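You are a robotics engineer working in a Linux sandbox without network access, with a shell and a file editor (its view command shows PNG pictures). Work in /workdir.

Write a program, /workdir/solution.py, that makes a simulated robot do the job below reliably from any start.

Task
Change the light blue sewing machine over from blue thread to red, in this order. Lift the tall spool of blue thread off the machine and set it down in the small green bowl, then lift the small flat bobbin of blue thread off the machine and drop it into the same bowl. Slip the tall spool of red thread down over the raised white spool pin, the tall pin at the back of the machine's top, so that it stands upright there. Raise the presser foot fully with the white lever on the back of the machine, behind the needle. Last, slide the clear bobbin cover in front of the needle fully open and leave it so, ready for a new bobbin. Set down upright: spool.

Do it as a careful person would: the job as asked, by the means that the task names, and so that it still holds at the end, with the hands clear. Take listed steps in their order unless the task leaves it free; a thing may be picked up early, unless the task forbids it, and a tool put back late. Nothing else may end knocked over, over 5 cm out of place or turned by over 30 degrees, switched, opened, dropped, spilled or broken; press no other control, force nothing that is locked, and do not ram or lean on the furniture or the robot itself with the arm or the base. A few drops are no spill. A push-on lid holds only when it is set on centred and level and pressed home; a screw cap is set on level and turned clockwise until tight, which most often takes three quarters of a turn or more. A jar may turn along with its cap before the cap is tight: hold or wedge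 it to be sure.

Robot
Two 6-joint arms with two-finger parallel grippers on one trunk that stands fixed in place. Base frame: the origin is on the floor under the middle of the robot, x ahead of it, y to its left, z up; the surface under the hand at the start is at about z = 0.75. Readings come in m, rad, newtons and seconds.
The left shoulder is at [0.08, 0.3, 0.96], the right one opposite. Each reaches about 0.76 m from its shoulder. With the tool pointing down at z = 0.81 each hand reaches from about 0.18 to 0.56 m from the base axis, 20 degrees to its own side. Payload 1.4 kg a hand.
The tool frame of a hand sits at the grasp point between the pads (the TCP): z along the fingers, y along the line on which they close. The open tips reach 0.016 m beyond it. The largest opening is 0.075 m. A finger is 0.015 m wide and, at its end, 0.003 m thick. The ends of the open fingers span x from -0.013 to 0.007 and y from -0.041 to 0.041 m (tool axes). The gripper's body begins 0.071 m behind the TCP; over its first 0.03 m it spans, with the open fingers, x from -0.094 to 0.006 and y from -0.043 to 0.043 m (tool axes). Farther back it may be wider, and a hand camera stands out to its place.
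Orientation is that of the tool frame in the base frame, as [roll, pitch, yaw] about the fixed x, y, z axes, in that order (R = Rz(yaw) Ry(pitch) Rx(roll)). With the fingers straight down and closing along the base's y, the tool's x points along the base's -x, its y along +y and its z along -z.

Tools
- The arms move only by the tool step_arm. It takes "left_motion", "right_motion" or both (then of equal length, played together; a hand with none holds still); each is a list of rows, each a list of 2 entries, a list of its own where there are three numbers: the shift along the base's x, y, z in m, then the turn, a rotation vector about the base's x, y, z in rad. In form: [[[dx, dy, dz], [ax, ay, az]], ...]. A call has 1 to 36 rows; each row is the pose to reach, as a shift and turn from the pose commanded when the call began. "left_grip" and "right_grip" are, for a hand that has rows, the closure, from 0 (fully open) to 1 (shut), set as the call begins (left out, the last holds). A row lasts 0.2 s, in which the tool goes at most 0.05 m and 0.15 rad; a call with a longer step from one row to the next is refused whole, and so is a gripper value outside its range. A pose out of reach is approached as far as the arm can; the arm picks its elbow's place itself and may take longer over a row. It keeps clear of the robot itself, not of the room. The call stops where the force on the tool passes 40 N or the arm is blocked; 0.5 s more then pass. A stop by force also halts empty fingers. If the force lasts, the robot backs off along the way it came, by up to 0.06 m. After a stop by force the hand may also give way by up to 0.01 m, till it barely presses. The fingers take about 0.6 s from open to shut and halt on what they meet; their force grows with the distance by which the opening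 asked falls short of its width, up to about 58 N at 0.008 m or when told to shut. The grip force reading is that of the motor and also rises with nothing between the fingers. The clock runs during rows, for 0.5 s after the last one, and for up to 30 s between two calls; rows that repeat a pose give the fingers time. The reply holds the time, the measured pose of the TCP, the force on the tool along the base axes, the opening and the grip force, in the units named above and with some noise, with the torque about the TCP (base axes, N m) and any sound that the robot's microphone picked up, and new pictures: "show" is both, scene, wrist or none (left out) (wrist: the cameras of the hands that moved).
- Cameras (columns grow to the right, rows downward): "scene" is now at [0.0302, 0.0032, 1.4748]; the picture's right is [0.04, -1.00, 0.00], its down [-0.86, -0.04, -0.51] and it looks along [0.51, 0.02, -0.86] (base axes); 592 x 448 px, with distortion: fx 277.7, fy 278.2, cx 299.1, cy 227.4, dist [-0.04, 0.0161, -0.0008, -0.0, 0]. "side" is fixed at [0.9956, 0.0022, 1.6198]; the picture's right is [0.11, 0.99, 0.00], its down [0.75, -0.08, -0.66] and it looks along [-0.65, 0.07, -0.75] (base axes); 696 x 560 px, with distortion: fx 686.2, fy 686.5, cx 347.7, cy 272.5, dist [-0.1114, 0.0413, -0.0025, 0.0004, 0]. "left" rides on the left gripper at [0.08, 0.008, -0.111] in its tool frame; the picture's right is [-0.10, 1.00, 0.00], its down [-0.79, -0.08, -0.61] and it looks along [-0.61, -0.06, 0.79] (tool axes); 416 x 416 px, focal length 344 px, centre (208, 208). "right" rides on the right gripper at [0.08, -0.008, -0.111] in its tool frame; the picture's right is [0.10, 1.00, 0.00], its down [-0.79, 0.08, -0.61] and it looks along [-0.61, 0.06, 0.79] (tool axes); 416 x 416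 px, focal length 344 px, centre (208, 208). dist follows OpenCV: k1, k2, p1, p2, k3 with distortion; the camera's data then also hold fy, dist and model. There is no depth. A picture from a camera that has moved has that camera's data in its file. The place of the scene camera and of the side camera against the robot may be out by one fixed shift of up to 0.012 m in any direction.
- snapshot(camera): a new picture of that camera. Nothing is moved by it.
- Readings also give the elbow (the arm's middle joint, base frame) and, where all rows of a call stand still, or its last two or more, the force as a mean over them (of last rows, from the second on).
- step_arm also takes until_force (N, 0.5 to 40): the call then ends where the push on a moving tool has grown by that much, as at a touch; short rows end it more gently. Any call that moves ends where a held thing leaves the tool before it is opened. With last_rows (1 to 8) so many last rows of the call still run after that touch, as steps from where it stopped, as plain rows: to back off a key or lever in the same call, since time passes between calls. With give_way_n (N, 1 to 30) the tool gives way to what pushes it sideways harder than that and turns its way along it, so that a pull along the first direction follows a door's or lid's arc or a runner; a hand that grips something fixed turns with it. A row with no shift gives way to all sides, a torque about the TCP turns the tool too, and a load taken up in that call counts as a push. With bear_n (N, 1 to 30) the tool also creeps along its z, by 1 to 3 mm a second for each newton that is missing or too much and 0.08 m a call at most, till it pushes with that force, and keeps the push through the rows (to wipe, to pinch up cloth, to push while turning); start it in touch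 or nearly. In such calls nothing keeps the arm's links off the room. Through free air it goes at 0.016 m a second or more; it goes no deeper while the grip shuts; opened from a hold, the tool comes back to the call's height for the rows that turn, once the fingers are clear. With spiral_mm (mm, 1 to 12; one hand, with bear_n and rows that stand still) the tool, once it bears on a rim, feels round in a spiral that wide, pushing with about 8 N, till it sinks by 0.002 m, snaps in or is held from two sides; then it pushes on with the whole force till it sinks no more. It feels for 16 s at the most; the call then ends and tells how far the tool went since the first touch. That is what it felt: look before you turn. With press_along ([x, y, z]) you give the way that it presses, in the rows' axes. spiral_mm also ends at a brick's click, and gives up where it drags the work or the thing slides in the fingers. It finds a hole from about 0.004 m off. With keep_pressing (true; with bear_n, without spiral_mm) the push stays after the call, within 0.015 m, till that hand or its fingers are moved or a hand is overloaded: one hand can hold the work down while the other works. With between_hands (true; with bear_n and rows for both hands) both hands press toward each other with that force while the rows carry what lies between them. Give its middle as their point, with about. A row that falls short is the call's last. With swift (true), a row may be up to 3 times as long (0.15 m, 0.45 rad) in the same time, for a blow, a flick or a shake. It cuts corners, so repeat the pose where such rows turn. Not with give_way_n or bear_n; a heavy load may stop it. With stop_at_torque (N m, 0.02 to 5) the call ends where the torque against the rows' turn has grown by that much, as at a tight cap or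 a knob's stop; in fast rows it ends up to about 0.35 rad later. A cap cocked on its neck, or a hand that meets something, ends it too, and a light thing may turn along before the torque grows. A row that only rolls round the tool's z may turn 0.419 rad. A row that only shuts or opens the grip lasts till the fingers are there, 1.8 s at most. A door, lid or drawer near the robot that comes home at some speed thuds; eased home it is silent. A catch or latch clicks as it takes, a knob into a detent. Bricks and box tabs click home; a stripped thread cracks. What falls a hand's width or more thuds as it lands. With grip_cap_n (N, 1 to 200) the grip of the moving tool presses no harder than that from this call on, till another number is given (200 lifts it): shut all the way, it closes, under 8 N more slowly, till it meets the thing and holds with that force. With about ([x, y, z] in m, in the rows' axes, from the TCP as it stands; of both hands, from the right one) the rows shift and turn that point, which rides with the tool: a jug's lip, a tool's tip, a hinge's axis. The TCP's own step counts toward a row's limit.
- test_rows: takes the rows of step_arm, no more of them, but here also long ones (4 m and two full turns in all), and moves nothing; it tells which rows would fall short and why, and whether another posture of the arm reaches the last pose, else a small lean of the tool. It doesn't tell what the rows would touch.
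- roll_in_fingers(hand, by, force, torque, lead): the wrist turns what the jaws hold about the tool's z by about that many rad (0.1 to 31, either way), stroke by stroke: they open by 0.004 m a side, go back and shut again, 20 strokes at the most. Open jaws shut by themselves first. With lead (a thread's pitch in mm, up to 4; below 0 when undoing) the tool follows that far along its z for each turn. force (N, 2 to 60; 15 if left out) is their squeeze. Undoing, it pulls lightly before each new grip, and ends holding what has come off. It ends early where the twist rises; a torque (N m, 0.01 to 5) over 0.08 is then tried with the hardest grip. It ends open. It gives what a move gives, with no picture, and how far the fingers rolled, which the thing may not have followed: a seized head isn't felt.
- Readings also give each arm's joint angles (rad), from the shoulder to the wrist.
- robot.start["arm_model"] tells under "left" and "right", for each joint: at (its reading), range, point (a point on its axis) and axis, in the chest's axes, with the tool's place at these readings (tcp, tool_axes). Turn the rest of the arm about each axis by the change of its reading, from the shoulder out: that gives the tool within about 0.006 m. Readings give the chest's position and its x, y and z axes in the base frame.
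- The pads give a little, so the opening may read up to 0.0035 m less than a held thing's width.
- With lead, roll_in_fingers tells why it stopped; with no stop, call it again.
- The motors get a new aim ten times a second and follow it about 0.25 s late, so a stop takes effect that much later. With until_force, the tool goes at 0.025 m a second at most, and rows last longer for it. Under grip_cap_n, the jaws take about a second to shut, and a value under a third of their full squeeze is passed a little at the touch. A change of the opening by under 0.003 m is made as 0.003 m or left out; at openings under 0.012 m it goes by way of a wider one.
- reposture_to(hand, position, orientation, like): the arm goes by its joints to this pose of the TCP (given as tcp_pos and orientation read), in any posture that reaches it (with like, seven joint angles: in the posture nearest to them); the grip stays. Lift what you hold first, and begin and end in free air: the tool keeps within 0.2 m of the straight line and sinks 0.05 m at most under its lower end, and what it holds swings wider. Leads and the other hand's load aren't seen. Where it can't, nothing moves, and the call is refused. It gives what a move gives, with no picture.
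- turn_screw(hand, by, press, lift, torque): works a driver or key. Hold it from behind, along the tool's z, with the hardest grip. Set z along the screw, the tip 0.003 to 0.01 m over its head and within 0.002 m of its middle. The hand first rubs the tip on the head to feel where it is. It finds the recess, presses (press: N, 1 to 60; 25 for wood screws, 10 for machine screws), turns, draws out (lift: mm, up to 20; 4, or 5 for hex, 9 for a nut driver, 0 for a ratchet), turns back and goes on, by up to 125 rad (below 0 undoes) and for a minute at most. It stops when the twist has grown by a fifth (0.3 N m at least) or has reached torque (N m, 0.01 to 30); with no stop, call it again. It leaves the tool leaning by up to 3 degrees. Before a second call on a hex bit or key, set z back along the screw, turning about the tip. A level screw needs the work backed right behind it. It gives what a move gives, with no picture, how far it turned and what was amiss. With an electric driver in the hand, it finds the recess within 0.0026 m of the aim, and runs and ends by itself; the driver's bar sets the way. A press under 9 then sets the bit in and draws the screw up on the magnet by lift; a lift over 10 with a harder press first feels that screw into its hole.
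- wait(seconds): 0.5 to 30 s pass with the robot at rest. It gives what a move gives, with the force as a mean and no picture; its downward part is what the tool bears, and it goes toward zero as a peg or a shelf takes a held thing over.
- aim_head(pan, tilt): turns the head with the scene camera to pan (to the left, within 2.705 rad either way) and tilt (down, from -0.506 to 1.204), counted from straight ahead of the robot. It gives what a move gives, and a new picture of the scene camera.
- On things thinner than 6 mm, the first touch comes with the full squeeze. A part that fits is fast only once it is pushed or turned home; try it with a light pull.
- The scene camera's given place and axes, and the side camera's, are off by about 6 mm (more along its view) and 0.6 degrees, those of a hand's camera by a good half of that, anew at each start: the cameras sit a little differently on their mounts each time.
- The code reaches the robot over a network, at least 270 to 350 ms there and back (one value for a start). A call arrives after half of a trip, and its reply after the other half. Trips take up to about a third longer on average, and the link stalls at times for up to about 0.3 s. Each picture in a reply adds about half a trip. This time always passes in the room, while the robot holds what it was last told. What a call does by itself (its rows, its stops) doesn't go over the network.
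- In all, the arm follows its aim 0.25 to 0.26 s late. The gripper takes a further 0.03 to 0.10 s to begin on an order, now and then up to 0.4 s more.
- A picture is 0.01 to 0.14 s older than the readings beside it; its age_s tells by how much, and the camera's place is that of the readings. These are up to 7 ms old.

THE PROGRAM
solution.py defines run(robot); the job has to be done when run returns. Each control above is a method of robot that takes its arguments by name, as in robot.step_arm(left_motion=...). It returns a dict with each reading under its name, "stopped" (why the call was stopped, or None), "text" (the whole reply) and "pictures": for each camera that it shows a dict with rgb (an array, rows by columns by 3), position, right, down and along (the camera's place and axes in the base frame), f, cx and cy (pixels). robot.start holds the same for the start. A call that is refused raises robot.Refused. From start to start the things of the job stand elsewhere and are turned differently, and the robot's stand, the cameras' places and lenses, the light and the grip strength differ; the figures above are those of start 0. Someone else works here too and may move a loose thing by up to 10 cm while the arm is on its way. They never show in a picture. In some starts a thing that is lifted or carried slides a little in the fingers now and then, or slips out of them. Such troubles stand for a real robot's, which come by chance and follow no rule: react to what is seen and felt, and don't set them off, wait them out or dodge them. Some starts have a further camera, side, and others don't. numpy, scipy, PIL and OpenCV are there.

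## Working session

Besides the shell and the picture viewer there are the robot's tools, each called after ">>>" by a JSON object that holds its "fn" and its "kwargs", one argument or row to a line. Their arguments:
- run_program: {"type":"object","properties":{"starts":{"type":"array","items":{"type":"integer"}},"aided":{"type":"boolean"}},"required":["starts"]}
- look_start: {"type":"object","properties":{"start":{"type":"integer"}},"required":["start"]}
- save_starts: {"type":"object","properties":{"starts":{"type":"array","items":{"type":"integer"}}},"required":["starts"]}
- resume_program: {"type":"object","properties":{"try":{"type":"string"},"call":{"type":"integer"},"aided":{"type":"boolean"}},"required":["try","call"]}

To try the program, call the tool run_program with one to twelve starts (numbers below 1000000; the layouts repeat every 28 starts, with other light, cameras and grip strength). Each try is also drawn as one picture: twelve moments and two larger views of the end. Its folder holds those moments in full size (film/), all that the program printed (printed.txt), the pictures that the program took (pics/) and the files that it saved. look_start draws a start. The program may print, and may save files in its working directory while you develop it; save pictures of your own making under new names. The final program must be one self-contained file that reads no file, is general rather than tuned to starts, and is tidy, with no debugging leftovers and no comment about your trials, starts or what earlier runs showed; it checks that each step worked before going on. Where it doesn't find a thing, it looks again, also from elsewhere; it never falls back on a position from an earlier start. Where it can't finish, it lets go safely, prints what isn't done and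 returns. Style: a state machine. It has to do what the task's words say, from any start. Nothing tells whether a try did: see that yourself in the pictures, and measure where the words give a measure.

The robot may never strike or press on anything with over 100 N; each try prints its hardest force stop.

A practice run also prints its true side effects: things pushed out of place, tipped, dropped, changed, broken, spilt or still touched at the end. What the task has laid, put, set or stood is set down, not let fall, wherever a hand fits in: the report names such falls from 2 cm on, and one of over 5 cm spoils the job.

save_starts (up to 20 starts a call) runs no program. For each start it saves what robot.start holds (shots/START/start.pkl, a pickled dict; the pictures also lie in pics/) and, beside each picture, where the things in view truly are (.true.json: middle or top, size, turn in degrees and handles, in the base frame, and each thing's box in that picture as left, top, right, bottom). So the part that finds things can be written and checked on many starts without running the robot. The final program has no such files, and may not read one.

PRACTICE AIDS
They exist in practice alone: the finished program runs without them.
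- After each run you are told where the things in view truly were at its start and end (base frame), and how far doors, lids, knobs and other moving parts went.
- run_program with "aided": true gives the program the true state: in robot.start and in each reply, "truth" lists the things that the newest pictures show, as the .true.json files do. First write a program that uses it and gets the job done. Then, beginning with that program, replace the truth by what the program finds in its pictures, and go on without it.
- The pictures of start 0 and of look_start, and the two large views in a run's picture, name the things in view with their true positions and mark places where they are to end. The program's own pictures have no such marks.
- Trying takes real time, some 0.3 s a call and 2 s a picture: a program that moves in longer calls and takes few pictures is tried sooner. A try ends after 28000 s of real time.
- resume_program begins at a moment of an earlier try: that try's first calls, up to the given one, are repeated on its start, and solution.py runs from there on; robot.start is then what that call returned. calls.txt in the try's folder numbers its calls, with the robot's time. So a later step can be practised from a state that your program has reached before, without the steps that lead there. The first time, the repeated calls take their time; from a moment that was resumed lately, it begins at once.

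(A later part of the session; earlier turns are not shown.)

>>> {"fn": "run_program", "kwargs": {
  "starts": [48,55,47,51,28,30,33,34,36,39,41,43],
  "aided": true
}}

```text
start 48: the program ran to its end; ended at 485 s after 151 calls; force stops 0; side effects: bobbin blue is still touched; picture: runs/027_start48/film.png
truly, at the start (base frame, m): thread spool middle [0.7, -0.033, 1.008], turned 0.0 degrees; small bowl middle [0.337, -0.227, 0.773], turned 165.0 degrees; wound bobbin middle [0.72, -0.056, 0.996], turned 0.0 degrees; thread spool middle [0.741, 0.046, 0.772], turned 154.0 degrees; spool pin seat top [0.7, -0.033, 0.986], turned 0.0 degrees; presser foot lever middle [0.551, 0.009, 0.885], turned to -0.0 degrees (shut 0.0, open 55.0); bobbin cover middle [0.553, -0.091, 0.816], slid to 0.0 (shut 0.0, open 0.034); wound bobbin middle [0.585, -0.23, 0.756], turned 0.0 degrees; empty bobbin middle [0.595, -0.35, 0.756], turned 0.0 degrees; stitch dial middle [0.624, -0.12, 0.947], turned to 40.0 degrees (shut 0.0, open 280.0); presser foot middle [0.55, -0.038, 0.843], slid to -0.0 (shut 0.0, open 0.008); sewing machine middle [0.623, -0.063, 0.875], turned 0.0 degrees; dotted cotton patch middle [0.652, -0.486, 0.751], its own corners [[0.589, -0.574, 0.751], [0.717, -0.568, 0.751], [0.712, -0.401, 0.751], [0.585, -0.408, 0.752]], 100% lying open; reverse lever middle [0.705, -0.113, 0.851], slid to -0.0 (shut 0.0, open 0.012); thread spool middle [0.775, -0.34, 0.772], turned 0.0 degrees; winder spindle middle [0.72, -0.056, 0.995], turned to -0.0 degrees (shut 0.0, open 360.0)
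truly, at the end (base frame, m): thread spool middle [0.337, -0.229, 0.779], turned 47.0 degrees; small bowl middle [0.337, -0.227, 0.773], turned 165.0 degrees; wound bobbin middle [0.364, -0.248, 0.878], turned 18.0 degrees; thread spool middle [0.741, 0.046, 0.772], turned 154.0 degrees; spool pin seat top [0.7, -0.033, 0.986], turned 0.0 degrees; presser foot lever middle [0.551, 0.009, 0.885], turned to -0.0 degrees (shut 0.0, open 55.0); bobbin cover middle [0.553, -0.091, 0.816], slid to 0.0 (shut 0.0, open 0.034); wound bobbin middle [0.585, -0.23, 0.756], turned 0.0 degrees; tension dial middle [0.567, -0.104, 0.954], turned to 80.0 degrees (shut 0.0, open 160.0); needle bar middle [0.552, -0.051, 0.873], slid to 0.0002 (shut 0.0, open 0.022); empty bobbin middle [0.595, -0.35, 0.756], turned 0.0 degrees; presser foot middle [0.55, -0.038, 0.843], slid to -0.0 (shut 0.0, open 0.008); stitch dial middle [0.624, -0.12, 0.947], turned to 40.0 degrees (shut 0.0, open 280.0); sewing machine middle [0.623, -0.063, 0.875], turned 0.0 degrees; dotted cotton patch middle [0.652, -0.486, 0.751], its own corners [[0.589, -0.574, 0.751], [0.717, -0.568, 0.751], [0.712, -0.401, 0.751], [0.585, -0.408, 0.752]], 100% lying open; spool pin middle [0.7, -0.033, 1.01], slid to 0.032 (shut 0.0, open 0.032)
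truly, parts that move: presser foot lever turns from 0 (shut) to 55 (open) degrees: -0 at the start, -0 to -0 on the way, -0 at the end; bobbin cover slides from 0 (shut) to 34 (open) mm: 0 at the start, 0 to 0 on the way, 0 at the end; stitch dial turns from 0 (shut) to 280 (open) degrees: 40 at the start, 40 to 40 on the way, 40 at the end; presser foot slides from 0 (shut) to 8 (open) mm: -0 at the start, -0 to -0 on the way, -0 at the end; reverse lever slides from 0 (shut) to 12 (open) mm: -0 at the start, -0 to -0 on the way, -0 at the end; winder spindle turns from 0 (shut) to 360 (open) degrees: -0 at the start, -0 to 0.1 on the way, 0.1 at the end; handwheel turns from 0 (shut) to 360 (open) degrees: -0 at the start, -0 to -0 on the way, -0 at the end; power switch slides from 0 (shut) to 10 (open) mm: -0 at the start, -0 to -0 on the way, -0 at the end
DROP_IN_BOWL: the bowl is not where it was
DROP_IN_BOWL: the bowl is not where it was
DROP_IN_BOWL: the bowl is not where it was
DROP_IN_BOWL: the bowl is not where it was
DROP_IN_BOWL: the bowl is not where it was
DROP_IN_BOWL: the bowl is not where it was
DROP_IN_BOWL: the bowl is not where it was
DROP_IN_BOWL: the bowl is not where it was
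DEV STOP

start 55: the program ran to its end; ended at 496 s after 130 calls; force stops 0; side effects: bobbin blue is still touched; picture: runs/027_start55/film.png
truly, at the start (base frame, m): thread spool middle [0.7, 0.017, 1.008], turned 0.0 degrees; small bowl middle [0.363, -0.027, 0.773], turned 137.0 degrees; wound bobbin middle [0.72, -0.006, 0.996], turned 0.0 degrees; thread spool middle [0.753, 0.088, 0.772], turned -93.0 degrees; spool pin seat top [0.7, 0.017, 0.986], turned 0.0 degrees; presser foot lever middle [0.551, 0.059, 0.885], turned to -0.0 degrees (shut 0.0, open 55.0); empty bobbin middle [0.595, -0.3, 0.756], turned 0.0 degrees; wound bobbin middle [0.585, -0.18, 0.756], turned 0.0 degrees; dotted cotton patch middle [0.652, -0.436, 0.751], its own corners [[0.589, -0.524, 0.751], [0.717, -0.518, 0.751], [0.712, -0.351, 0.751], [0.585, -0.358, 0.752]], 100% lying open; presser foot middle [0.55, 0.012, 0.843], slid to -0.0 (shut 0.0, open 0.008); stitch dial middle [0.624, -0.07, 0.947], turned to 40.0 degrees (shut 0.0, open 280.0); sewing machine middle [0.623, -0.013, 0.875], turned 0.0 degrees; thread spool middle [0.775, -0.29, 0.772], turned 0.0 degrees; button middle [0.65, -0.61, 0.752], turned 160.0 degrees
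truly, at the end (base frame, m): thread spool middle [0.369, -0.027, 0.779], turned -52.0 degrees; small bowl middle [0.363, -0.027, 0.773], turned 137.0 degrees; wound bobbin middle [0.298, -0.091, 0.899], turned -24.0 degrees; thread spool middle [0.753, 0.088, 0.772], turned -93.0 degrees; spool pin seat top [0.7, 0.017, 0.986], turned 0.0 degrees; presser foot lever middle [0.551, 0.059, 0.885], turned to -0.0 degrees (shut 0.0, open 55.0); bobbin cover middle [0.553, -0.041, 0.816], slid to 0.0 (shut 0.0, open 0.034); needle bar middle [0.552, -0.001, 0.873], slid to 0.0003 (shut 0.0, open 0.022); tension dial middle [0.567, -0.054, 0.954], turned to 80.0 degrees (shut 0.0, open 160.0); presser foot middle [0.55, 0.012, 0.843], slid to -0.0 (shut 0.0, open 0.008); stitch dial middle [0.624, -0.07, 0.947], turned to 40.0 degrees (shut 0.0, open 280.0); wound bobbin middle [0.585, -0.18, 0.756], turned 0.0 degrees; sewing machine middle [0.623, -0.013, 0.875], turned 0.0 degrees; empty bobbin middle [0.595, -0.3, 0.756], turned 0.0 degrees; accessory drawer middle [0.665, -0.035, 0.767], slid to 0.0 (shut 0.0, open 0.06); reverse lever middle [0.705, -0.063, 0.851], slid to -0.0 (shut 0.0, open 0.012)
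truly, parts that move: presser foot lever turns from 0 (shut) to 55 (open) degrees: -0 at the start, -0 to -0 on the way, -0 at the end; presser foot slides from 0 (shut) to 8 (open) mm: -0 at the start, -0 to -0 on the way, -0 at the end; stitch dial turns from 0 (shut) to 280 (open) degrees: 40 at the start, 40 to 40 on the way, 40 at the end; winder spindle turns from 0 (shut) to 360 (open) degrees: -0 at the start, -0 to 0.6 on the way, 0.2 at the end; handwheel turns from 0 (shut) to 360 (open) degrees: -0 at the start, -0 to -0 on the way, -0 at the end; power switch slides from 0 (shut) to 10 (open) mm: -0 at the start, -0 to -0 on the way, -0 at the end; bobbin cover slides from 0 (shut) to 34 (open) mm: 0 at the start, 0 to 0 on the way, 0 at the end; tension dial turns from 0 (shut) to 160 (open) degrees: 80 at the start, 80 to 80 on the way, 80 at the end
STAND_ON_TOP: there is no place to stand the blue bobbin
STAND_ON_TOP: there is no place to stand the blue bobbin
STAND_ON_TOP: there is no place to stand the blue bobbin
STAND_ON_TOP: there is no place to stand the blue bobbin
STAND_ON_TOP: there is no place to stand the blue bobbin
STAND_ON_TOP: there is no place to stand the blue bobbin
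STAND_ON_TOP: there is no place to stand the blue bobbin
STAND_ON_TOP: there is no place to stand the blue bobbin
DEV STOP

start 47: the program ran to its end; ended at 735 s after 230 calls; force stops 0; side effects: none; picture: runs/027_start47/film.png
truly, at the start (base frame, m): thread spool middle [0.7, 0.017, 1.008], turned 0.0 degrees; small bowl middle [0.358, -0.058, 0.773], turned -171.0 degrees; wound bobbin middle [0.72, -0.006, 0.996], turned 0.0 degrees; thread spool middle [0.762, 0.137, 0.772], turned 33.0 degrees; spool pin seat top [0.7, 0.017, 0.986], turned 0.0 degrees; presser foot lever middle [0.551, 0.059, 0.885], turned to -0.0 degrees (shut 0.0, open 55.0); empty bobbin middle [0.595, -0.3, 0.756], turned 0.0 degrees; wound bobbin middle [0.585, -0.18, 0.756], turned 0.0 degrees; tension dial middle [0.567, -0.054, 0.954], turned to 80.0 degrees (shut 0.0, open 160.0); dotted cotton patch middle [0.652, -0.436, 0.751], its own corners [[0.589, -0.524, 0.751], [0.717, -0.518, 0.751], [0.712, -0.351, 0.751], [0.585, -0.358, 0.752]], 100% lying open; presser foot middle [0.55, 0.012, 0.843], slid to -0.0 (shut 0.0, open 0.008); stitch dial middle [0.624, -0.07, 0.947], turned to 40.0 degrees (shut 0.0, open 280.0); sewing machine middle [0.623, -0.013, 0.875], turned 0.0 degrees; reverse lever middle [0.705, -0.063, 0.851], slid to -0.0 (shut 0.0, open 0.012); thread spool middle [0.775, -0.29, 0.772], turned 0.0 degrees; accessory drawer middle [0.665, -0.035, 0.767], slid to 0.0 (shut 0.0, open 0.06)
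truly, at the end (base frame, m): thread spool middle [0.358, -0.056, 0.779], turned 11.0 degrees; small bowl middle [0.358, -0.058, 0.773], turned -171.0 degrees; wound bobbin middle [0.353, -0.037, 0.767], turned -1.0 degrees; thread spool middle [0.699, 0.017, 1.008], turned 31.0 degrees; spool pin seat top [0.7, 0.017, 0.986], turned 0.0 degrees; presser foot lever middle [0.551, 0.06, 0.913], turned to 54.9 degrees (shut 0.0, open 55.0); bobbin cover middle [0.553, -0.075, 0.816], slid to 0.034 (shut 0.0, open 0.034); tension dial middle [0.567, -0.055, 0.954], turned to 80.0 degrees (shut 0.0, open 160.0); stitch dial middle [0.624, -0.07, 0.947], turned to 40.0 degrees (shut 0.0, open 280.0); empty bobbin middle [0.595, -0.3, 0.756], turned 0.0 degrees; needle bar middle [0.552, -0.001, 0.873], slid to 0.0002 (shut 0.0, open 0.022); presser foot middle [0.55, 0.012, 0.851], slid to 0.0078 (shut 0.0, open 0.008); wound bobbin middle [0.585, -0.18, 0.756], turned 0.0 degrees
truly, parts that move: presser foot lever turns from 0 (shut) to 55 (open) degrees: -0 at the start, -0 to 55 on the way, 54.9 at the end; tension dial turns from 0 (shut) to 160 (open) degrees: 80 at the start, 80 to 80 on the way, 80 at the end; presser foot slides from 0 (shut) to 8 (open) mm: -0 at the start, -0 to 7.8 on the way, 7.8 at the end; stitch dial turns from 0 (shut) to 280 (open) degrees: 40 at the start, 40 to 40 on the way, 40 at the end; reverse lever slides from 0 (shut) to 12 (open) mm: -0 at the start, -0 to -0 on the way, -0 at the end; accessory drawer slides from 0 (shut) to 60 (open) mm: 0 at the start, 0 to 0 on the way, 0 at the end; spool pin slides from 0 (shut) to 32 (open) mm: 32 at the start, 32 to 32 on the way, 32 at the end; winder spindle turns from 0 (shut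) to 360 (open) degrees: -0 at the start, -0.5 to -0 on the way, -0.5 at the end
the left arm finds no place to look from
the right arm finds no place to look from

start 51: the program ran to its end; ended at 670 s after 219 calls; force stops 0; side effects: none; picture: runs/027_start51/film.png
truly, at the start (base frame, m): thread spool middle [0.7, -0.033, 1.008], turned 0.0 degrees; small bowl middle [0.377, -0.071, 0.773], turned 99.0 degrees; wound bobbin middle [0.72, -0.056, 0.996], turned 0.0 degrees; thread spool middle [0.735, 0.084, 0.772], turned 97.0 degrees; spool pin seat top [0.7, -0.033, 0.986], turned 0.0 degrees; presser foot lever middle [0.551, 0.009, 0.885], turned to -0.0 degrees (shut 0.0, open 55.0); bobbin cover middle [0.553, -0.091, 0.816], slid to 0.0 (shut 0.0, open 0.034); wound bobbin middle [0.585, -0.23, 0.756], turned 0.0 degrees; empty bobbin middle [0.595, -0.35, 0.756], turned 0.0 degrees; stitch dial middle [0.624, -0.12, 0.947], turned to 40.0 degrees (shut 0.0, open 280.0); presser foot middle [0.55, -0.038, 0.843], slid to -0.0 (shut 0.0, open 0.008); sewing machine middle [0.623, -0.063, 0.875], turned 0.0 degrees; dotted cotton patch middle [0.652, -0.486, 0.751], its own corners [[0.589, -0.574, 0.751], [0.717, -0.568, 0.751], [0.712, -0.401, 0.751], [0.585, -0.408, 0.752]], 100% lying open; thread spool middle [0.775, -0.34, 0.772], turned 0.0 degrees; winder spindle middle [0.72, -0.056, 0.995], turned to -0.0 degrees (shut 0.0, open 360.0); power switch middle [0.763, -0.091, 0.853], slid to -0.0 (shut 0.0, open 0.01)
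truly, at the end (base frame, m): thread spool middle [0.378, -0.073, 0.779], turned -65.0 degrees; small bowl middle [0.377, -0.071, 0.773], turned 99.0 degrees; wound bobbin middle [0.356, -0.077, 0.767], turned 136.0 degrees; thread spool middle [0.699, -0.033, 1.008], turned 45.0 degrees; spool pin seat top [0.7, -0.033, 0.986], turned 0.0 degrees; presser foot lever middle [0.551, 0.01, 0.913], turned to 54.9 degrees (shut 0.0, open 55.0); bobbin cover middle [0.553, -0.125, 0.816], slid to 0.034 (shut 0.0, open 0.034); tension dial middle [0.567, -0.105, 0.954], turned to 80.0 degrees (shut 0.0, open 160.0); stitch dial middle [0.624, -0.12, 0.947], turned to 40.0 degrees (shut 0.0, open 280.0); needle bar middle [0.552, -0.051, 0.873], slid to 0.0003 (shut 0.0, open 0.022); presser foot middle [0.55, -0.038, 0.851], slid to 0.0078 (shut 0.0, open 0.008); wound bobbin middle [0.585, -0.23, 0.756], turned 0.0 degrees; empty bobbin middle [0.595, -0.35, 0.756], turned 0.0 degrees
truly, parts that move: presser foot lever turns from 0 (shut) to 55 (open) degrees: -0 at the start, -0 to 55 on the way, 54.9 at the end; bobbin cover slides from 0 (shut) to 34 (open) mm: 0 at the start, 0 to 34 on the way, 34 at the end; stitch dial turns from 0 (shut) to 280 (open) degrees: 40 at the start, 40 to 40 on the way, 40 at the end; presser foot slides from 0 (shut) to 8 (open) mm: -0 at the start, -0 to 7.8 on the way, 7.8 at the end; winder spindle turns from 0 (shut) to 360 (open) degrees: -0 at the start, -0.6 to -0 on the way, -0.6 at the end; power switch slides from 0 (shut) to 10 (open) mm: -0 at the start, -0 to -0 on the way, -0 at the end; handwheel turns from 0 (shut) to 360 (open) degrees: -0 at the start, -0 to -0 on the way, -0 at the end; tension dial turns from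 0 (shut) to 160 (open) degrees: 80 at the start, 80 to 80 on the way, 80 at the end

start 28: the program ran to its end; ended at 329 s after 121 calls; force stops 0; side effects: bobbin blue is still touched; picture: runs/027_start28/film.png
truly, at the start (base frame, m): thread spool middle [0.6, 0.117, 1.008], turned 0.0 degrees; small bowl middle [0.316, -0.1, 0.773], turned 160.0 degrees; wound bobbin middle [0.62, 0.094, 0.996], turned 0.0 degrees; thread spool middle [0.625, 0.23, 0.772], turned -126.0 degrees; spool pin seat top [0.6, 0.117, 0.986], turned 0.0 degrees; presser foot lever middle [0.451, 0.159, 0.885], turned to -0.0 degrees (shut 0.0, open 55.0); empty bobbin middle [0.495, -0.2, 0.756], turned 0.0 degrees; presser foot middle [0.45, 0.112, 0.843], slid to -0.0 (shut 0.0, open 0.008); dotted cotton patch middle [0.552, -0.336, 0.751], its own corners [[0.489, -0.424, 0.751], [0.617, -0.418, 0.751], [0.612, -0.251, 0.751], [0.485, -0.258, 0.752]], 100% lying open; sewing machine middle [0.523, 0.087, 0.875], turned 0.0 degrees; wound bobbin middle [0.485, -0.08, 0.756], turned 0.0 degrees; button middle [0.55, -0.51, 0.752], turned 160.0 degrees; stitch dial middle [0.524, 0.03, 0.947], turned to 40.0 degrees (shut 0.0, open 280.0); accessory drawer middle [0.565, 0.065, 0.767], slid to 0.0 (shut 0.0, open 0.06); thread spool middle [0.675, -0.19, 0.772], turned 0.0 degrees; winder spindle middle [0.62, 0.094, 0.995], turned to -0.0 degrees (shut 0.0, open 360.0)
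truly, at the end (base frame, m): thread spool middle [0.318, -0.106, 0.779], turned -69.0 degrees; small bowl middle [0.316, -0.1, 0.773], turned 160.0 degrees; wound bobbin middle [0.281, -0.109, 0.877], turned 49.0 degrees; thread spool middle [0.625, 0.23, 0.772], turned -126.0 degrees; spool pin seat top [0.6, 0.117, 0.986], turned 0.0 degrees; presser foot lever middle [0.451, 0.159, 0.885], turned to -0.0 degrees (shut 0.0, open 55.0); bobbin cover middle [0.453, 0.059, 0.816], slid to 0.0 (shut 0.0, open 0.034); wound bobbin middle [0.485, -0.08, 0.756], turned 0.0 degrees; empty bobbin middle [0.495, -0.2, 0.756], turned 0.0 degrees; needle bar middle [0.452, 0.099, 0.873], slid to 0.0004 (shut 0.0, open 0.022); presser foot middle [0.45, 0.112, 0.843], slid to -0.0 (shut 0.0, open 0.008); stitch dial middle [0.524, 0.03, 0.947], turned to 40.0 degrees (shut 0.0, open 280.0); sewing machine middle [0.523, 0.087, 0.875], turned 0.0 degrees; accessory drawer middle [0.565, 0.065, 0.767], slid to 0.0 (shut 0.0, open 0.06); spool pin middle [0.6, 0.117, 1.01], slid to 0.032 (shut 0.0, open 0.032); dotted cotton patch middle [0.552, -0.336, 0.751], its own corners [[0.489, -0.424, 0.751], [0.617, -0.418, 0.751], [0.612, -0.251, 0.751], [0.485, -0.258, 0.752]], 100% lying open
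truly, parts that move: presser foot lever turns from 0 (shut) to 55 (open) degrees: -0 at the start, -0 to -0 on the way, -0 at the end; presser foot slides from 0 (shut) to 8 (open) mm: -0 at the start, -0 to -0 on the way, -0 at the end; stitch dial turns from 0 (shut) to 280 (open) degrees: 40 at the start, 40 to 40 on the way, 40 at the end; accessory drawer slides from 0 (shut) to 60 (open) mm: 0 at the start, 0 to 0 on the way, 0 at the end; winder spindle turns from 0 (shut) to 360 (open) degrees: -0 at the start, -0.2 to 0.2 on the way, 0.2 at the end; handwheel turns from 0 (shut) to 360 (open) degrees: -0 at the start, -0 to -0 on the way, -0 at the end; power switch slides from 0 (shut) to 10 (open) mm: -0 at the start, -0 to -0 on the way, -0 at the end; bobbin cover slides from 0 (shut) to 34 (open) mm: 0 at the start, 0 to 0 on the way, 0 at the end
DROP_IN_BOWL: the bowl is not where it was
DROP_IN_BOWL: the bowl is not where it was
DROP_IN_BOWL: the bowl is not where it was
DROP_IN_BOWL: the bowl is not where it was
DROP_IN_BOWL: the bowl is not where it was
DROP_IN_BOWL: the bowl is not where it was
DROP_IN_BOWL: the bowl is not where it was
DROP_IN_BOWL: the bowl is not where it was
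DEV STOP

start 30: the program ran to its end; ended at 590 s after 206 calls; force stops 0; side effects: none; picture: runs/027_start30/film.png
truly, at the start (base frame, m): thread spool middle [0.65, -0.033, 1.008], turned 0.0 degrees; small bowl middle [0.287, -0.056, 0.773], turned 80.0 degrees; wound bobbin middle [0.67, -0.056, 0.996], turned 0.0 degrees; thread spool middle [0.713, 0.112, 0.772], turned 7.0 degrees; spool pin seat top [0.65, -0.033, 0.986], turned 0.0 degrees; presser foot lever middle [0.501, 0.009, 0.885], turned to -0.0 degrees (shut 0.0, open 55.0); empty bobbin middle [0.545, -0.35, 0.756], turned 0.0 degrees; wound bobbin middle [0.535, -0.23, 0.756], turned 0.0 degrees; tension dial middle [0.517, -0.104, 0.954], turned to 80.0 degrees (shut 0.0, open 160.0); stitch dial middle [0.574, -0.12, 0.947], turned to 40.0 degrees (shut 0.0, open 280.0); presser foot middle [0.5, -0.038, 0.843], slid to -0.0 (shut 0.0, open 0.008); dotted cotton patch middle [0.602, -0.486, 0.751], its own corners [[0.539, -0.574, 0.751], [0.667, -0.568, 0.751], [0.662, -0.401, 0.751], [0.535, -0.408, 0.752]], 100% lying open; sewing machine middle [0.573, -0.063, 0.875], turned 0.0 degrees; reverse lever middle [0.655, -0.113, 0.851], slid to -0.0 (shut 0.0, open 0.012); accessory drawer middle [0.615, -0.085, 0.767], slid to 0.0 (shut 0.0, open 0.06); thread spool middle [0.725, -0.34, 0.772], turned 0.0 degrees
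truly, at the end (base frame, m): thread spool middle [0.289, -0.056, 0.779], turned 78.0 degrees; small bowl middle [0.287, -0.056, 0.773], turned 80.0 degrees; wound bobbin middle [0.287, -0.075, 0.767], turned -2.0 degrees; thread spool middle [0.649, -0.032, 1.008], turned -9.0 degrees; spool pin seat top [0.65, -0.033, 0.986], turned 0.0 degrees; presser foot lever middle [0.501, 0.01, 0.913], turned to 54.9 degrees (shut 0.0, open 55.0); bobbin cover middle [0.503, -0.125, 0.816], slid to 0.034 (shut 0.0, open 0.034); tension dial middle [0.517, -0.105, 0.954], turned to 80.0 degrees (shut 0.0, open 160.0); stitch dial middle [0.574, -0.12, 0.947], turned to 40.0 degrees (shut 0.0, open 280.0); needle bar middle [0.502, -0.051, 0.873], slid to 0.0003 (shut 0.0, open 0.022); wound bobbin middle [0.535, -0.23, 0.756], turned 0.0 degrees; presser foot middle [0.5, -0.038, 0.851], slid to 0.0078 (shut 0.0, open 0.008); empty bobbin middle [0.545, -0.35, 0.756], turned 0.0 degrees; sewing machine middle [0.573, -0.064, 0.875], turned 0.0 degrees
truly, parts that move: presser foot lever turns from 0 (shut) to 55 (open) degrees: -0 at the start, -0 to 55 on the way, 54.9 at the end; tension dial turns from 0 (shut) to 160 (open) degrees: 80 at the start, 80 to 80 on the way, 80 at the end; stitch dial turns from 0 (shut) to 280 (open) degrees: 40 at the start, 40 to 40 on the way, 40 at the end; presser foot slides from 0 (shut) to 8 (open) mm: -0 at the start, -0 to 7.8 on the way, 7.8 at the end; reverse lever slides from 0 (shut) to 12 (open) mm: -0 at the start, -0 to -0 on the way, -0 at the end; accessory drawer slides from 0 (shut) to 60 (open) mm: 0 at the start, 0 to 0 on the way, 0 at the end; handwheel turns from 0 (shut) to 360 (open) degrees: -0 at the start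, -0 to -0 on the way, 0 at the end; power switch slides from 0 (shut) to 10 (open) mm: -0 at the start, -0 to -0 on the way, -0 at the end

start 33: the program ran to its end; ended at 670 s after 207 calls; force stops 0; side effects: none; picture: runs/027_start33/film.png
truly, at the start (base frame, m): thread spool middle [0.65, -0.083, 1.008], turned 0.0 degrees; small bowl middle [0.3, -0.06, 0.773], turned -71.0 degrees; wound bobbin middle [0.67, -0.106, 0.996], turned 0.0 degrees; thread spool middle [0.686, 0.023, 0.772], turned -77.0 degrees; spool pin seat top [0.65, -0.083, 0.986], turned 0.0 degrees; presser foot lever middle [0.501, -0.041, 0.885], turned to -0.0 degrees (shut 0.0, open 55.0); bobbin cover middle [0.503, -0.141, 0.816], slid to 0.0 (shut 0.0, open 0.034); wound bobbin middle [0.535, -0.28, 0.756], turned 0.0 degrees; tension dial middle [0.517, -0.154, 0.954], turned to 80.0 degrees (shut 0.0, open 160.0); empty bobbin middle [0.545, -0.4, 0.756], turned 0.0 degrees; stitch dial middle [0.574, -0.17, 0.947], turned to 40.0 degrees (shut 0.0, open 280.0); presser foot middle [0.5, -0.088, 0.843], slid to -0.0 (shut 0.0, open 0.008); sewing machine middle [0.573, -0.113, 0.875], turned 0.0 degrees; reverse lever middle [0.655, -0.163, 0.851], slid to -0.0 (shut 0.0, open 0.012); accessory drawer middle [0.615, -0.135, 0.767], slid to 0.0 (shut 0.0, open 0.06); dotted cotton patch middle [0.602, -0.536, 0.751], its own corners [[0.539, -0.624, 0.751], [0.667, -0.618, 0.751], [0.662, -0.451, 0.751], [0.535, -0.458, 0.752]], 100% lying open
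truly, at the end (base frame, m): thread spool middle [0.299, -0.058, 0.779], turned 33.0 degrees; small bowl middle [0.3, -0.06, 0.773], turned -71.0 degrees; wound bobbin middle [0.297, -0.083, 0.765], turned 41.0 degrees; thread spool middle [0.649, -0.083, 1.008], turned -109.0 degrees; spool pin seat top [0.65, -0.083, 0.986], turned 0.0 degrees; presser foot lever middle [0.501, -0.04, 0.913], turned to 54.9 degrees (shut 0.0, open 55.0); bobbin cover middle [0.503, -0.175, 0.816], slid to 0.034 (shut 0.0, open 0.034); tension dial middle [0.517, -0.155, 0.954], turned to 80.0 degrees (shut 0.0, open 160.0); stitch dial middle [0.574, -0.17, 0.947], turned to 40.0 degrees (shut 0.0, open 280.0); needle bar middle [0.502, -0.101, 0.873], slid to 0.0003 (shut 0.0, open 0.022); presser foot middle [0.5, -0.088, 0.851], slid to 0.0078 (shut 0.0, open 0.008); wound bobbin middle [0.535, -0.28, 0.756], turned 0.0 degrees; sewing machine middle [0.573, -0.114, 0.875], turned 0.0 degrees; empty bobbin middle [0.545, -0.4, 0.756], turned 0.0 degrees; winder spindle middle [0.67, -0.106, 0.995], turned to -0.3 degrees (shut 0.0, open 360.0)
truly, parts that move: presser foot lever turns from 0 (shut) to 55 (open) degrees: -0 at the start, -0 to 55 on the way, 54.9 at the end; bobbin cover slides from 0 (shut) to 34 (open) mm: 0 at the start, 0 to 34 on the way, 34 at the end; tension dial turns from 0 (shut) to 160 (open) degrees: 80 at the start, 80 to 80 on the way, 80 at the end; stitch dial turns from 0 (shut) to 280 (open) degrees: 40 at the start, 40 to 40 on the way, 40 at the end; presser foot slides from 0 (shut) to 8 (open) mm: -0 at the start, -0 to 7.8 on the way, 7.8 at the end; reverse lever slides from 0 (shut) to 12 (open) mm: -0 at the start, -0 to -0 on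 the way, -0 at the end; accessory drawer slides from 0 (shut) to 60 (open) mm: 0 at the start, 0 to 0 on the way, 0 at the end; handwheel turns from 0 (shut) to 360 (open) degrees: -0 at the start, -0 to -0 on the way, -0 at the end

start 34: the program ran to its end; ended at 553 s after 194 calls; force stops 0; side effects: none; picture: runs/027_start34/film.png
truly, at the start (base frame, m): thread spool middle [0.65, -0.083, 1.008], turned 0.0 degrees; small bowl middle [0.406, -0.252, 0.773], turned -3.0 degrees; wound bobbin middle [0.67, -0.106, 0.996], turned 0.0 degrees; thread spool middle [0.669, -0.001, 0.772], turned 4.0 degrees; spool pin seat top [0.65, -0.083, 0.986], turned 0.0 degrees; presser foot lever middle [0.501, -0.041, 0.885], turned to -0.0 degrees (shut 0.0, open 55.0); bobbin cover middle [0.503, -0.141, 0.816], slid to 0.0 (shut 0.0, open 0.034); wound bobbin middle [0.535, -0.28, 0.756], turned 0.0 degrees; empty bobbin middle [0.545, -0.4, 0.756], turned 0.0 degrees; stitch dial middle [0.574, -0.17, 0.947], turned to 40.0 degrees (shut 0.0, open 280.0); presser foot middle [0.5, -0.088, 0.843], slid to -0.0 (shut 0.0, open 0.008); sewing machine middle [0.573, -0.113, 0.875], turned 0.0 degrees; dotted cotton patch middle [0.602, -0.536, 0.751], its own corners [[0.539, -0.624, 0.751], [0.667, -0.618, 0.751], [0.662, -0.451, 0.751], [0.535, -0.458, 0.752]], 100% lying open; winder spindle middle [0.67, -0.106, 0.995], turned to -0.0 degrees (shut 0.0, open 360.0); power switch middle [0.713, -0.141, 0.853], slid to -0.0 (shut 0.0, open 0.01); spool pin middle [0.65, -0.083, 1.01], slid to 0.032 (shut 0.0, open 0.032)
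truly, at the end (base frame, m): thread spool middle [0.41, -0.252, 0.779], turned -64.0 degrees; small bowl middle [0.406, -0.252, 0.773], turned -3.0 degrees; wound bobbin middle [0.4, -0.268, 0.767], turned -41.0 degrees; thread spool middle [0.649, -0.084, 1.008], turned -6.0 degrees; spool pin seat top [0.65, -0.083, 0.986], turned 0.0 degrees; presser foot lever middle [0.501, -0.04, 0.913], turned to 54.9 degrees (shut 0.0, open 55.0); bobbin cover middle [0.503, -0.174, 0.816], slid to 0.0326 (shut 0.0, open 0.034); tension dial middle [0.517, -0.155, 0.954], turned to 80.0 degrees (shut 0.0, open 160.0); stitch dial middle [0.574, -0.17, 0.947], turned to 40.0 degrees (shut 0.0, open 280.0); needle bar middle [0.502, -0.101, 0.873], slid to 0.0003 (shut 0.0, open 0.022); presser foot middle [0.5, -0.088, 0.851], slid to 0.0078 (shut 0.0, open 0.008); wound bobbin middle [0.535, -0.28, 0.756], turned 0.0 degrees; sewing machine middle [0.573, -0.114, 0.875], turned 0.0 degrees; empty bobbin middle [0.545, -0.4, 0.756], turned 0.0 degrees; spool pin middle [0.65, -0.083, 1.01], slid to 0.032 (shut 0.0, open 0.032); winder spindle middle [0.67, -0.106, 0.995], turned to -1.0 degrees (shut 0.0, open 360.0)
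truly, parts that move: presser foot lever turns from 0 (shut) to 55 (open) degrees: -0 at the start, -0 to 55 on the way, 54.9 at the end; bobbin cover slides from 0 (shut) to 34 (open) mm: 0 at the start, 0 to 32.6 on the way, 32.6 at the end; stitch dial turns from 0 (shut) to 280 (open) degrees: 40 at the start, 40 to 40 on the way, 40 at the end; presser foot slides from 0 (shut) to 8 (open) mm: -0 at the start, -0 to 7.8 on the way, 7.8 at the end; winder spindle turns from 0 (shut) to 360 (open) degrees: -0 at the start, -1 to -0 on the way, -1 at the end; power switch slides from 0 (shut) to 10 (open) mm: -0 at the start, -0 to -0 on the way, -0 at the end; spool pin slides from 0 (shut) to 32 (open) mm: 32 at the start, 32 to 32 on the way, 32 at the end; handwheel turns from 0 (shut) to 360 (open) degrees: -0 at the start, -0 to -0 on the way, 0 at the end
SLIP_ON_PIN: the spool missed the pin

start 36: the program ran to its end; ended at 582 s after 206 calls; force stops 0; side effects: none; picture: runs/027_start36/film.png
truly, at the start (base frame, m): thread spool middle [0.65, -0.033, 1.008], turned 0.0 degrees; small bowl middle [0.306, -0.103, 0.773], turned 13.0 degrees; wound bobbin middle [0.67, -0.056, 0.996], turned 0.0 degrees; thread spool middle [0.691, 0.116, 0.772], turned -77.0 degrees; spool pin seat top [0.65, -0.033, 0.986], turned 0.0 degrees; presser foot lever middle [0.501, 0.009, 0.885], turned to -0.0 degrees (shut 0.0, open 55.0); bobbin cover middle [0.503, -0.091, 0.816], slid to 0.0 (shut 0.0, open 0.034); wound bobbin middle [0.535, -0.23, 0.756], turned 0.0 degrees; empty bobbin middle [0.545, -0.35, 0.756], turned 0.0 degrees; stitch dial middle [0.574, -0.12, 0.947], turned to 40.0 degrees (shut 0.0, open 280.0);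 presser foot middle [0.5, -0.038, 0.843], slid to -0.0 (shut 0.0, open 0.008); sewing machine middle [0.573, -0.063, 0.875], turned 0.0 degrees; dotted cotton patch middle [0.602, -0.486, 0.751], its own corners [[0.539, -0.574, 0.751], [0.667, -0.568, 0.751], [0.662, -0.401, 0.751], [0.535, -0.408, 0.752]], 100% lying open; thread spool middle [0.725, -0.34, 0.772], turned 0.0 degrees; power switch middle [0.713, -0.091, 0.853], slid to -0.0 (shut 0.0, open 0.01); winder spindle middle [0.67, -0.056, 0.995], turned to -0.0 degrees (shut 0.0, open 360.0)
truly, at the end (base frame, m): thread spool middle [0.307, -0.104, 0.779], turned 50.0 degrees; small bowl middle [0.306, -0.103, 0.773], turned 13.0 degrees; wound bobbin middle [0.295, -0.122, 0.767], turned -8.0 degrees; thread spool middle [0.65, -0.032, 1.008], turned -100.0 degrees; spool pin seat top [0.65, -0.033, 0.986], turned 0.0 degrees; presser foot lever middle [0.501, 0.01, 0.913], turned to 54.9 degrees (shut 0.0, open 55.0); bobbin cover middle [0.503, -0.125, 0.816], slid to 0.034 (shut 0.0, open 0.034); tension dial middle [0.517, -0.105, 0.954], turned to 80.0 degrees (shut 0.0, open 160.0); stitch dial middle [0.574, -0.12, 0.947], turned to 40.0 degrees (shut 0.0, open 280.0); needle bar middle [0.502, -0.051, 0.873], slid to 0.0003 (shut 0.0, open 0.022); presser foot middle [0.5, -0.038, 0.851], slid to 0.0078 (shut 0.0, open 0.008); wound bobbin middle [0.535, -0.23, 0.756], turned 0.0 degrees; empty bobbin middle [0.545, -0.35, 0.756], turned 0.0 degrees; sewing machine middle [0.573, -0.064, 0.875], turned 0.0 degrees
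truly, parts that move: presser foot lever turns from 0 (shut) to 55 (open) degrees: -0 at the start, -0 to 55 on the way, 54.9 at the end; bobbin cover slides from 0 (shut) to 34 (open) mm: 0 at the start, 0 to 34 on the way, 34 at the end; stitch dial turns from 0 (shut) to 280 (open) degrees: 40 at the start, 40 to 40 on the way, 40 at the end; presser foot slides from 0 (shut) to 8 (open) mm: -0 at the start, -0 to 7.8 on the way, 7.8 at the end; power switch slides from 0 (shut) to 10 (open) mm: -0 at the start, -0 to -0 on the way, -0 at the end; winder spindle turns from 0 (shut) to 360 (open) degrees: -0 at the start, -1 to -0 on the way, -1 at the end; handwheel turns from 0 (shut) to 360 (open) degrees: -0 at the start, -0 to -0 on the way, -0 at the end; tension dial turns from 0 (shut) to 160 (open) degrees: 80 at the start, 80 to 80 on the way, 80 at the end

start 39: the program ran to its end; ended at 639 s after 228 calls; force stops 0; side effects: none; picture: runs/027_start39/film.png
truly, at the start (base frame, m): thread spool middle [0.65, -0.083, 1.008], turned 0.0 degrees; small bowl middle [0.288, -0.209, 0.773], turned -92.0 degrees; wound bobbin middle [0.67, -0.106, 0.996], turned 0.0 degrees; thread spool middle [0.717, 0.064, 0.772], turned -46.0 degrees; spool pin seat top [0.65, -0.083, 0.986], turned 0.0 degrees; presser foot lever middle [0.501, -0.041, 0.885], turned to -0.0 degrees (shut 0.0, open 55.0); bobbin cover middle [0.503, -0.141, 0.816], slid to 0.0 (shut 0.0, open 0.034); wound bobbin middle [0.535, -0.28, 0.756], turned 0.0 degrees; empty bobbin middle [0.545, -0.4, 0.756], turned 0.0 degrees; stitch dial middle [0.574, -0.17, 0.947], turned to 40.0 degrees (shut 0.0, open 280.0); presser foot middle [0.5, -0.088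, 0.843], slid to -0.0 (shut 0.0, open 0.008); sewing machine middle [0.573, -0.113, 0.875], turned 0.0 degrees; dotted cotton patch middle [0.602, -0.536, 0.751], its own corners [[0.539, -0.624, 0.751], [0.667, -0.618, 0.751], [0.662, -0.451, 0.751], [0.535, -0.458, 0.752]], 100% lying open; winder spindle middle [0.67, -0.106, 0.995], turned to -0.0 degrees (shut 0.0, open 360.0); power switch middle [0.713, -0.141, 0.853], slid to -0.0 (shut 0.0, open 0.01); thread spool middle [0.725, -0.39, 0.772], turned 0.0 degrees
truly, at the end (base frame, m): thread spool middle [0.289, -0.205, 0.779], turned 48.0 degrees; small bowl middle [0.288, -0.209, 0.773], turned -92.0 degrees; wound bobbin middle [0.306, -0.23, 0.767], turned 21.0 degrees; thread spool middle [0.65, -0.083, 1.008], turned -83.0 degrees; spool pin seat top [0.65, -0.083, 0.986], turned 0.0 degrees; presser foot lever middle [0.501, -0.04, 0.913], turned to 54.9 degrees (shut 0.0, open 55.0); bobbin cover middle [0.503, -0.175, 0.816], slid to 0.0338 (shut 0.0, open 0.034); tension dial middle [0.517, -0.155, 0.954], turned to 80.0 degrees (shut 0.0, open 160.0); stitch dial middle [0.574, -0.17, 0.947], turned to 40.0 degrees (shut 0.0, open 280.0); needle bar middle [0.502, -0.101, 0.873], slid to 0.0002 (shut 0.0, open 0.022); presser foot middle [0.5, -0.088, 0.851], slid to 0.0078 (shut 0.0, open 0.008); wound bobbin middle [0.535, -0.28, 0.756], turned 0.0 degrees; sewing machine middle [0.573, -0.114, 0.875], turned 0.0 degrees; empty bobbin middle [0.545, -0.4, 0.756], turned 0.0 degrees; winder spindle middle [0.67, -0.106, 0.995], turned to -0.4 degrees (shut 0.0, open 360.0); reverse lever middle [0.655, -0.163, 0.851], slid to -0.0 (shut 0.0, open 0.012)
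truly, parts that move: presser foot lever turns from 0 (shut) to 55 (open) degrees: -0 at the start, -0 to 55 on the way, 54.9 at the end; bobbin cover slides from 0 (shut) to 34 (open) mm: 0 at the start, 0 to 34 on the way, 33.8 at the end; stitch dial turns from 0 (shut) to 280 (open) degrees: 40 at the start, 40 to 40 on the way, 40 at the end; presser foot slides from 0 (shut) to 8 (open) mm: -0 at the start, -0 to 7.8 on the way, 7.8 at the end; winder spindle turns from 0 (shut) to 360 (open) degrees: -0 at the start, -0.9 to -0 on the way, -0.4 at the end; power switch slides from 0 (shut) to 10 (open) mm: -0 at the start, -0 to -0 on the way, -0 at the end; handwheel turns from 0 (shut) to 360 (open) degrees: -0 at the start, -0 to -0 on the way, -0 at the end; tension dial turns from 0 (shut) to 160 (open) degrees: 80 at the start, 80 to 80 on the way, 80 at the end
GRASP: the red spool is not where it was

start 41: the program ran to its end; ended at 637 s after 213 calls; force stops 0; side effects: none; picture: runs/027_start41/film.png
truly, at the start (base frame, m): thread spool middle [0.65, 0.017, 1.008], turned 0.0 degrees; small bowl middle [0.388, -0.155, 0.773], turned 13.0 degrees; wound bobbin middle [0.67, -0.006, 0.996], turned 0.0 degrees; thread spool middle [0.67, 0.152, 0.772], turned -98.0 degrees; spool pin seat top [0.65, 0.017, 0.986], turned 0.0 degrees; presser foot lever middle [0.501, 0.059, 0.885], turned to -0.0 degrees (shut 0.0, open 55.0); bobbin cover middle [0.503, -0.041, 0.816], slid to 0.0 (shut 0.0, open 0.034); empty bobbin middle [0.545, -0.3, 0.756], turned 0.0 degrees; wound bobbin middle [0.535, -0.18, 0.756], turned 0.0 degrees; dotted cotton patch middle [0.602, -0.436, 0.751], its own corners [[0.539, -0.524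, 0.751], [0.667, -0.518, 0.751], [0.662, -0.351, 0.751], [0.535, -0.358, 0.752]], 100% lying open; stitch dial middle [0.574, -0.07, 0.947], turned to 40.0 degrees (shut 0.0, open 280.0); presser foot middle [0.5, 0.012, 0.843], slid to -0.0 (shut 0.0, open 0.008); thread spool middle [0.725, -0.29, 0.772], turned 0.0 degrees; sewing machine middle [0.573, -0.013, 0.875], turned 0.0 degrees; button middle [0.6, -0.61, 0.752], turned 160.0 degrees; winder spindle middle [0.67, -0.006, 0.995], turned to -0.0 degrees (shut 0.0, open 360.0)
truly, at the end (base frame, m): thread spool middle [0.383, -0.15, 0.779], turned -4.0 degrees; small bowl middle [0.388, -0.155, 0.773], turned 14.0 degrees; wound bobbin middle [0.372, -0.165, 0.767], turned -28.0 degrees; thread spool middle [0.649, 0.018, 1.008], turned -70.0 degrees; spool pin seat top [0.65, 0.017, 0.986], turned 0.0 degrees; presser foot lever middle [0.501, 0.06, 0.913], turned to 54.9 degrees (shut 0.0, open 55.0); bobbin cover middle [0.503, -0.075, 0.816], slid to 0.034 (shut 0.0, open 0.034); tension dial middle [0.517, -0.055, 0.954], turned to 80.0 degrees (shut 0.0, open 160.0); stitch dial middle [0.574, -0.07, 0.947], turned to 40.0 degrees (shut 0.0, open 280.0); empty bobbin middle [0.545, -0.3, 0.756], turned 0.0 degrees; wound bobbin middle [0.535, -0.18, 0.756], turned 0.0 degrees; presser foot middle [0.5, 0.012, 0.851], slid to 0.0078 (shut 0.0, open 0.008); needle bar middle [0.502, -0.001, 0.873], slid to 0.0003 (shut 0.0, open 0.022)
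truly, parts that move: presser foot lever turns from 0 (shut) to 55 (open) degrees: -0 at the start, -0 to 55 on the way, 54.9 at the end; bobbin cover slides from 0 (shut) to 34 (open) mm: 0 at the start, 0 to 34 on the way, 34 at the end; stitch dial turns from 0 (shut) to 280 (open) degrees: 40 at the start, 40 to 40 on the way, 40 at the end; presser foot slides from 0 (shut) to 8 (open) mm: -0 at the start, -0 to 7.8 on the way, 7.8 at the end; winder spindle turns from 0 (shut) to 360 (open) degrees: -0 at the start, -1.3 to -0 on the way, -1.3 at the end; handwheel turns from 0 (shut) to 360 (open) degrees: -0 at the start, -0 to -0 on the way, -0 at the end; tension dial turns from 0 (shut) to 160 (open) degrees: 80 at the start, 80 to 80 on the way, 80 at the end; reverse lever slides from 0 (shut) to 12 (open) mm: -0 at the start, -0 to -0 on the way, -0 at the end

start 43: the program ran to its end; ended at 645 s after 227 calls; force stops 0; side effects: none; picture: runs/027_start43/film.png
truly, at the start (base frame, m): thread spool middle [0.65, -0.033, 1.008], turned 0.0 degrees; small bowl middle [0.29, -0.074, 0.773], turned 137.0 degrees; wound bobbin middle [0.67, -0.056, 0.996], turned 0.0 degrees; thread spool middle [0.674, 0.1, 0.772], turned -102.0 degrees; spool pin seat top [0.65, -0.033, 0.986], turned 0.0 degrees; presser foot lever middle [0.501, 0.009, 0.885], turned to -0.0 degrees (shut 0.0, open 55.0); bobbin cover middle [0.503, -0.091, 0.816], slid to 0.0 (shut 0.0, open 0.034); wound bobbin middle [0.535, -0.23, 0.756], turned 0.0 degrees; empty bobbin middle [0.545, -0.35, 0.756], turned 0.0 degrees; stitch dial middle [0.574, -0.12, 0.947], turned to 40.0 degrees (shut 0.0, open 280.0); presser foot middle [0.5, -0.038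, 0.843], slid to -0.0 (shut 0.0, open 0.008); dotted cotton patch middle [0.602, -0.486, 0.751], its own corners [[0.539, -0.574, 0.751], [0.667, -0.568, 0.751], [0.662, -0.401, 0.751], [0.535, -0.408, 0.752]], 100% lying open; sewing machine middle [0.573, -0.063, 0.875], turned 0.0 degrees; reverse lever middle [0.655, -0.113, 0.851], slid to -0.0 (shut 0.0, open 0.012); accessory drawer middle [0.615, -0.085, 0.767], slid to 0.0 (shut 0.0, open 0.06); thread spool middle [0.725, -0.34, 0.772], turned 0.0 degrees
truly, at the end (base frame, m): thread spool middle [0.291, -0.075, 0.779], turned 60.0 degrees; small bowl middle [0.29, -0.074, 0.773], turned 137.0 degrees; wound bobbin middle [0.288, -0.093, 0.767], turned -7.0 degrees; thread spool middle [0.649, -0.033, 1.008], turned -142.0 degrees; spool pin seat top [0.65, -0.033, 0.986], turned 0.0 degrees; presser foot lever middle [0.501, 0.01, 0.913], turned to 54.9 degrees (shut 0.0, open 55.0); bobbin cover middle [0.503, -0.125, 0.816], slid to 0.034 (shut 0.0, open 0.034); tension dial middle [0.517, -0.105, 0.954], turned to 80.0 degrees (shut 0.0, open 160.0); stitch dial middle [0.574, -0.12, 0.947], turned to 40.0 degrees (shut 0.0, open 280.0); needle bar middle [0.502, -0.051, 0.873], slid to 0.0003 (shut 0.0, open 0.022); wound bobbin middle [0.535, -0.23, 0.756], turned 0.0 degrees; presser foot middle [0.5, -0.038, 0.851], slid to 0.0078 (shut 0.0, open 0.008); empty bobbin middle [0.545, -0.35, 0.756], turned 0.0 degrees; sewing machine middle [0.573, -0.064, 0.875], turned 0.0 degrees
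truly, parts that move: presser foot lever turns from 0 (shut) to 55 (open) degrees: -0 at the start, -0 to 55 on the way, 54.9 at the end; bobbin cover slides from 0 (shut) to 34 (open) mm: 0 at the start, 0 to 34 on the way, 34 at the end; stitch dial turns from 0 (shut) to 280 (open) degrees: 40 at the start, 40 to 40 on the way, 40 at the end; presser foot slides from 0 (shut) to 8 (open) mm: -0 at the start, -0 to 7.8 on the way, 7.8 at the end; reverse lever slides from 0 (shut) to 12 (open) mm: -0 at the start, -0 to -0 on the way, -0 at the end; accessory drawer slides from 0 (shut) to 60 (open) mm: 0 at the start, 0 to 0 on the way, 0 at the end; winder spindle turns from 0 (shut) to 360 (open) degrees: -0 at the start, -1.8 to -0 on the way, -0.9 at the end; handwheel turns from 0 (shut) to 360 (open) degrees: -0 at the start, -0 to -0 on the way, -0 at the end
SLIP_ON_PIN: the spool missed the pin
```

```bash
cd /workdir/dev; for s in 48 28; do grep -n "DROP_IN_BOWL" -m1 -A9 ../runs/027_start$s/out.txt | cut -c1-150; done;  grep -n "no place" -m1 -B14 -A3 ../runs/027_start55/out.txt | cut -c1-150; grep offsets ../runs/027_start55/out.txt
```

```text
93:== DROP_IN_BOWL #99 t=821
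94-  #102 r look 222 0.75 ok moved [ 0.2 -0.7 -0.4 -0.2 -0.4 -0.1] at [-344.1 -232.1  136.4] h60 p19
95-    hold True 25 1.00 [-3.1 -0.  -1.  -0.   0.7  0. ]
96-    recognise bowl 0 0.00 None guess [-362.8 -197.1   -0.1] 
97-DROP_IN_BOWL: the bowl is not where it was
98-== RECOVER #102 t=836
99-  #105 r look 39 0.59 BAD moved [0. 0. 0. 0. 0. 0.] at [-434.5 -218.7  142.2] h22 p57
100-    recognise bowl 90 0.76 [-365.4 -192.8    0.6] guess [-362.8 -197.1   -0.1] 
101-== CARRY #105 t=849
102-  #106 r look 41 0.63 ok moved [-0.1 -0.2 -0.2 -0.   0.1 -0. ] at [-434.5 -219.   142.1] h22 p57
58:== DROP_IN_BOWL #69 t=318
59-  #72 r look 71 0.52 BAD moved [0. 0. 0. 0. 0. 0.] at [-320.  -238.5  137.7] h90 p15
60-    hold True 22 1.00 [-0.3 -0.   0.3 -0.  -2.2 -0. ]
61-    recognise bowl 0 0.00 None guess [-286.3 -219.4    1.1] 
62-DROP_IN_BOWL: the bowl is not where it was
63-== RECOVER #72 t=336
64-  #75 r look 80 0.88 ok moved [ 0.2 -0.4  0.8  0.1 -0.1 -0.1] at [-347.2 -276.2  151.3] h36 p58
65-    recognise bowl 90 0.76 [-286.2 -216.6    1. ] guess [-286.3 -219.4    1.1] 
66-== CARRY #75 t=349
67-  #76 r look 80 0.88 ok moved [-0. -0. -0.  0. -0.  0.] at [-347.3 -276.2  151.3] h36 p58
86-  #94 r look 116 0.98 ok moved [ 0.9  0.1  1.   0.4  0.1 -0.2] at [ 13.4 -30.4 254.1] h50 p-0
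87-    recognise blue bobbin 0 0.00 None guess [ 19.2 -23.1 240. ] 
88-  #95 glide miss [ 1.1 -0.  -2.  -0.1 -0.1 -0.3] q3 0.91
89-  #96 r look 136 0.99 ok moved [ 0.1  0.1  0.1  0.1  0.  -0. ] at [ 14.7 -30.  248.7] h50 p-0
90-    recognise blue bobbin 0 0.00 None guess [ 19.2 -23.1 240. ] 
91-  #97 glide miss [-0.1  0.5 -4.1 -0.1  0.5 -0.1] q3 0.91
92-  #98 r look 134 0.97 ok moved [ 0.1  0.1 -0.   0.1 -0.  -0. ] at [ 13.3 -29.4 246.4] h50 p0
93-    recognise blue bobbin 0 0.00 None guess [ 19.2 -23.1 240. ] 
94-  #99 gap 19.4
95-  #100 glide miss [ 0.8  0.5 -2.3 -0.1 -0.1  0. ] q3 0.84
96-== CARRY #100 t=813
97-  #101 r look 41 1.00 ok moved [-0.   0.2 -0.5  0.   0.  -0. ] at [ 13.7 -28.4 273.2] h50 p0
98-    hold False 3 0.12 [0. 0. 0. 0. 0. 0.]
99-== STAND_ON_TOP #101 t=818
100:STAND_ON_TOP: there is no place to stand the blue bobbin
101-== RECOVER #101 t=869
102-  #102 glide miss [ 0.2  0.9 -2.5 -0.1 -0.2  0.1] q3 0.66
103-  #105 r look 128 0.88 ok moved [-0.5  0.4 -0.1  0.1 -0.1  0.1] at [-402.5 -108.   153.7] h41 p58
  offsets right [-0.  -0.1  0.  -1.1  1.1 -0.3]
  offsets left [ 0.3  0.2  0.2 -2.2  0.3 -4. ]
```

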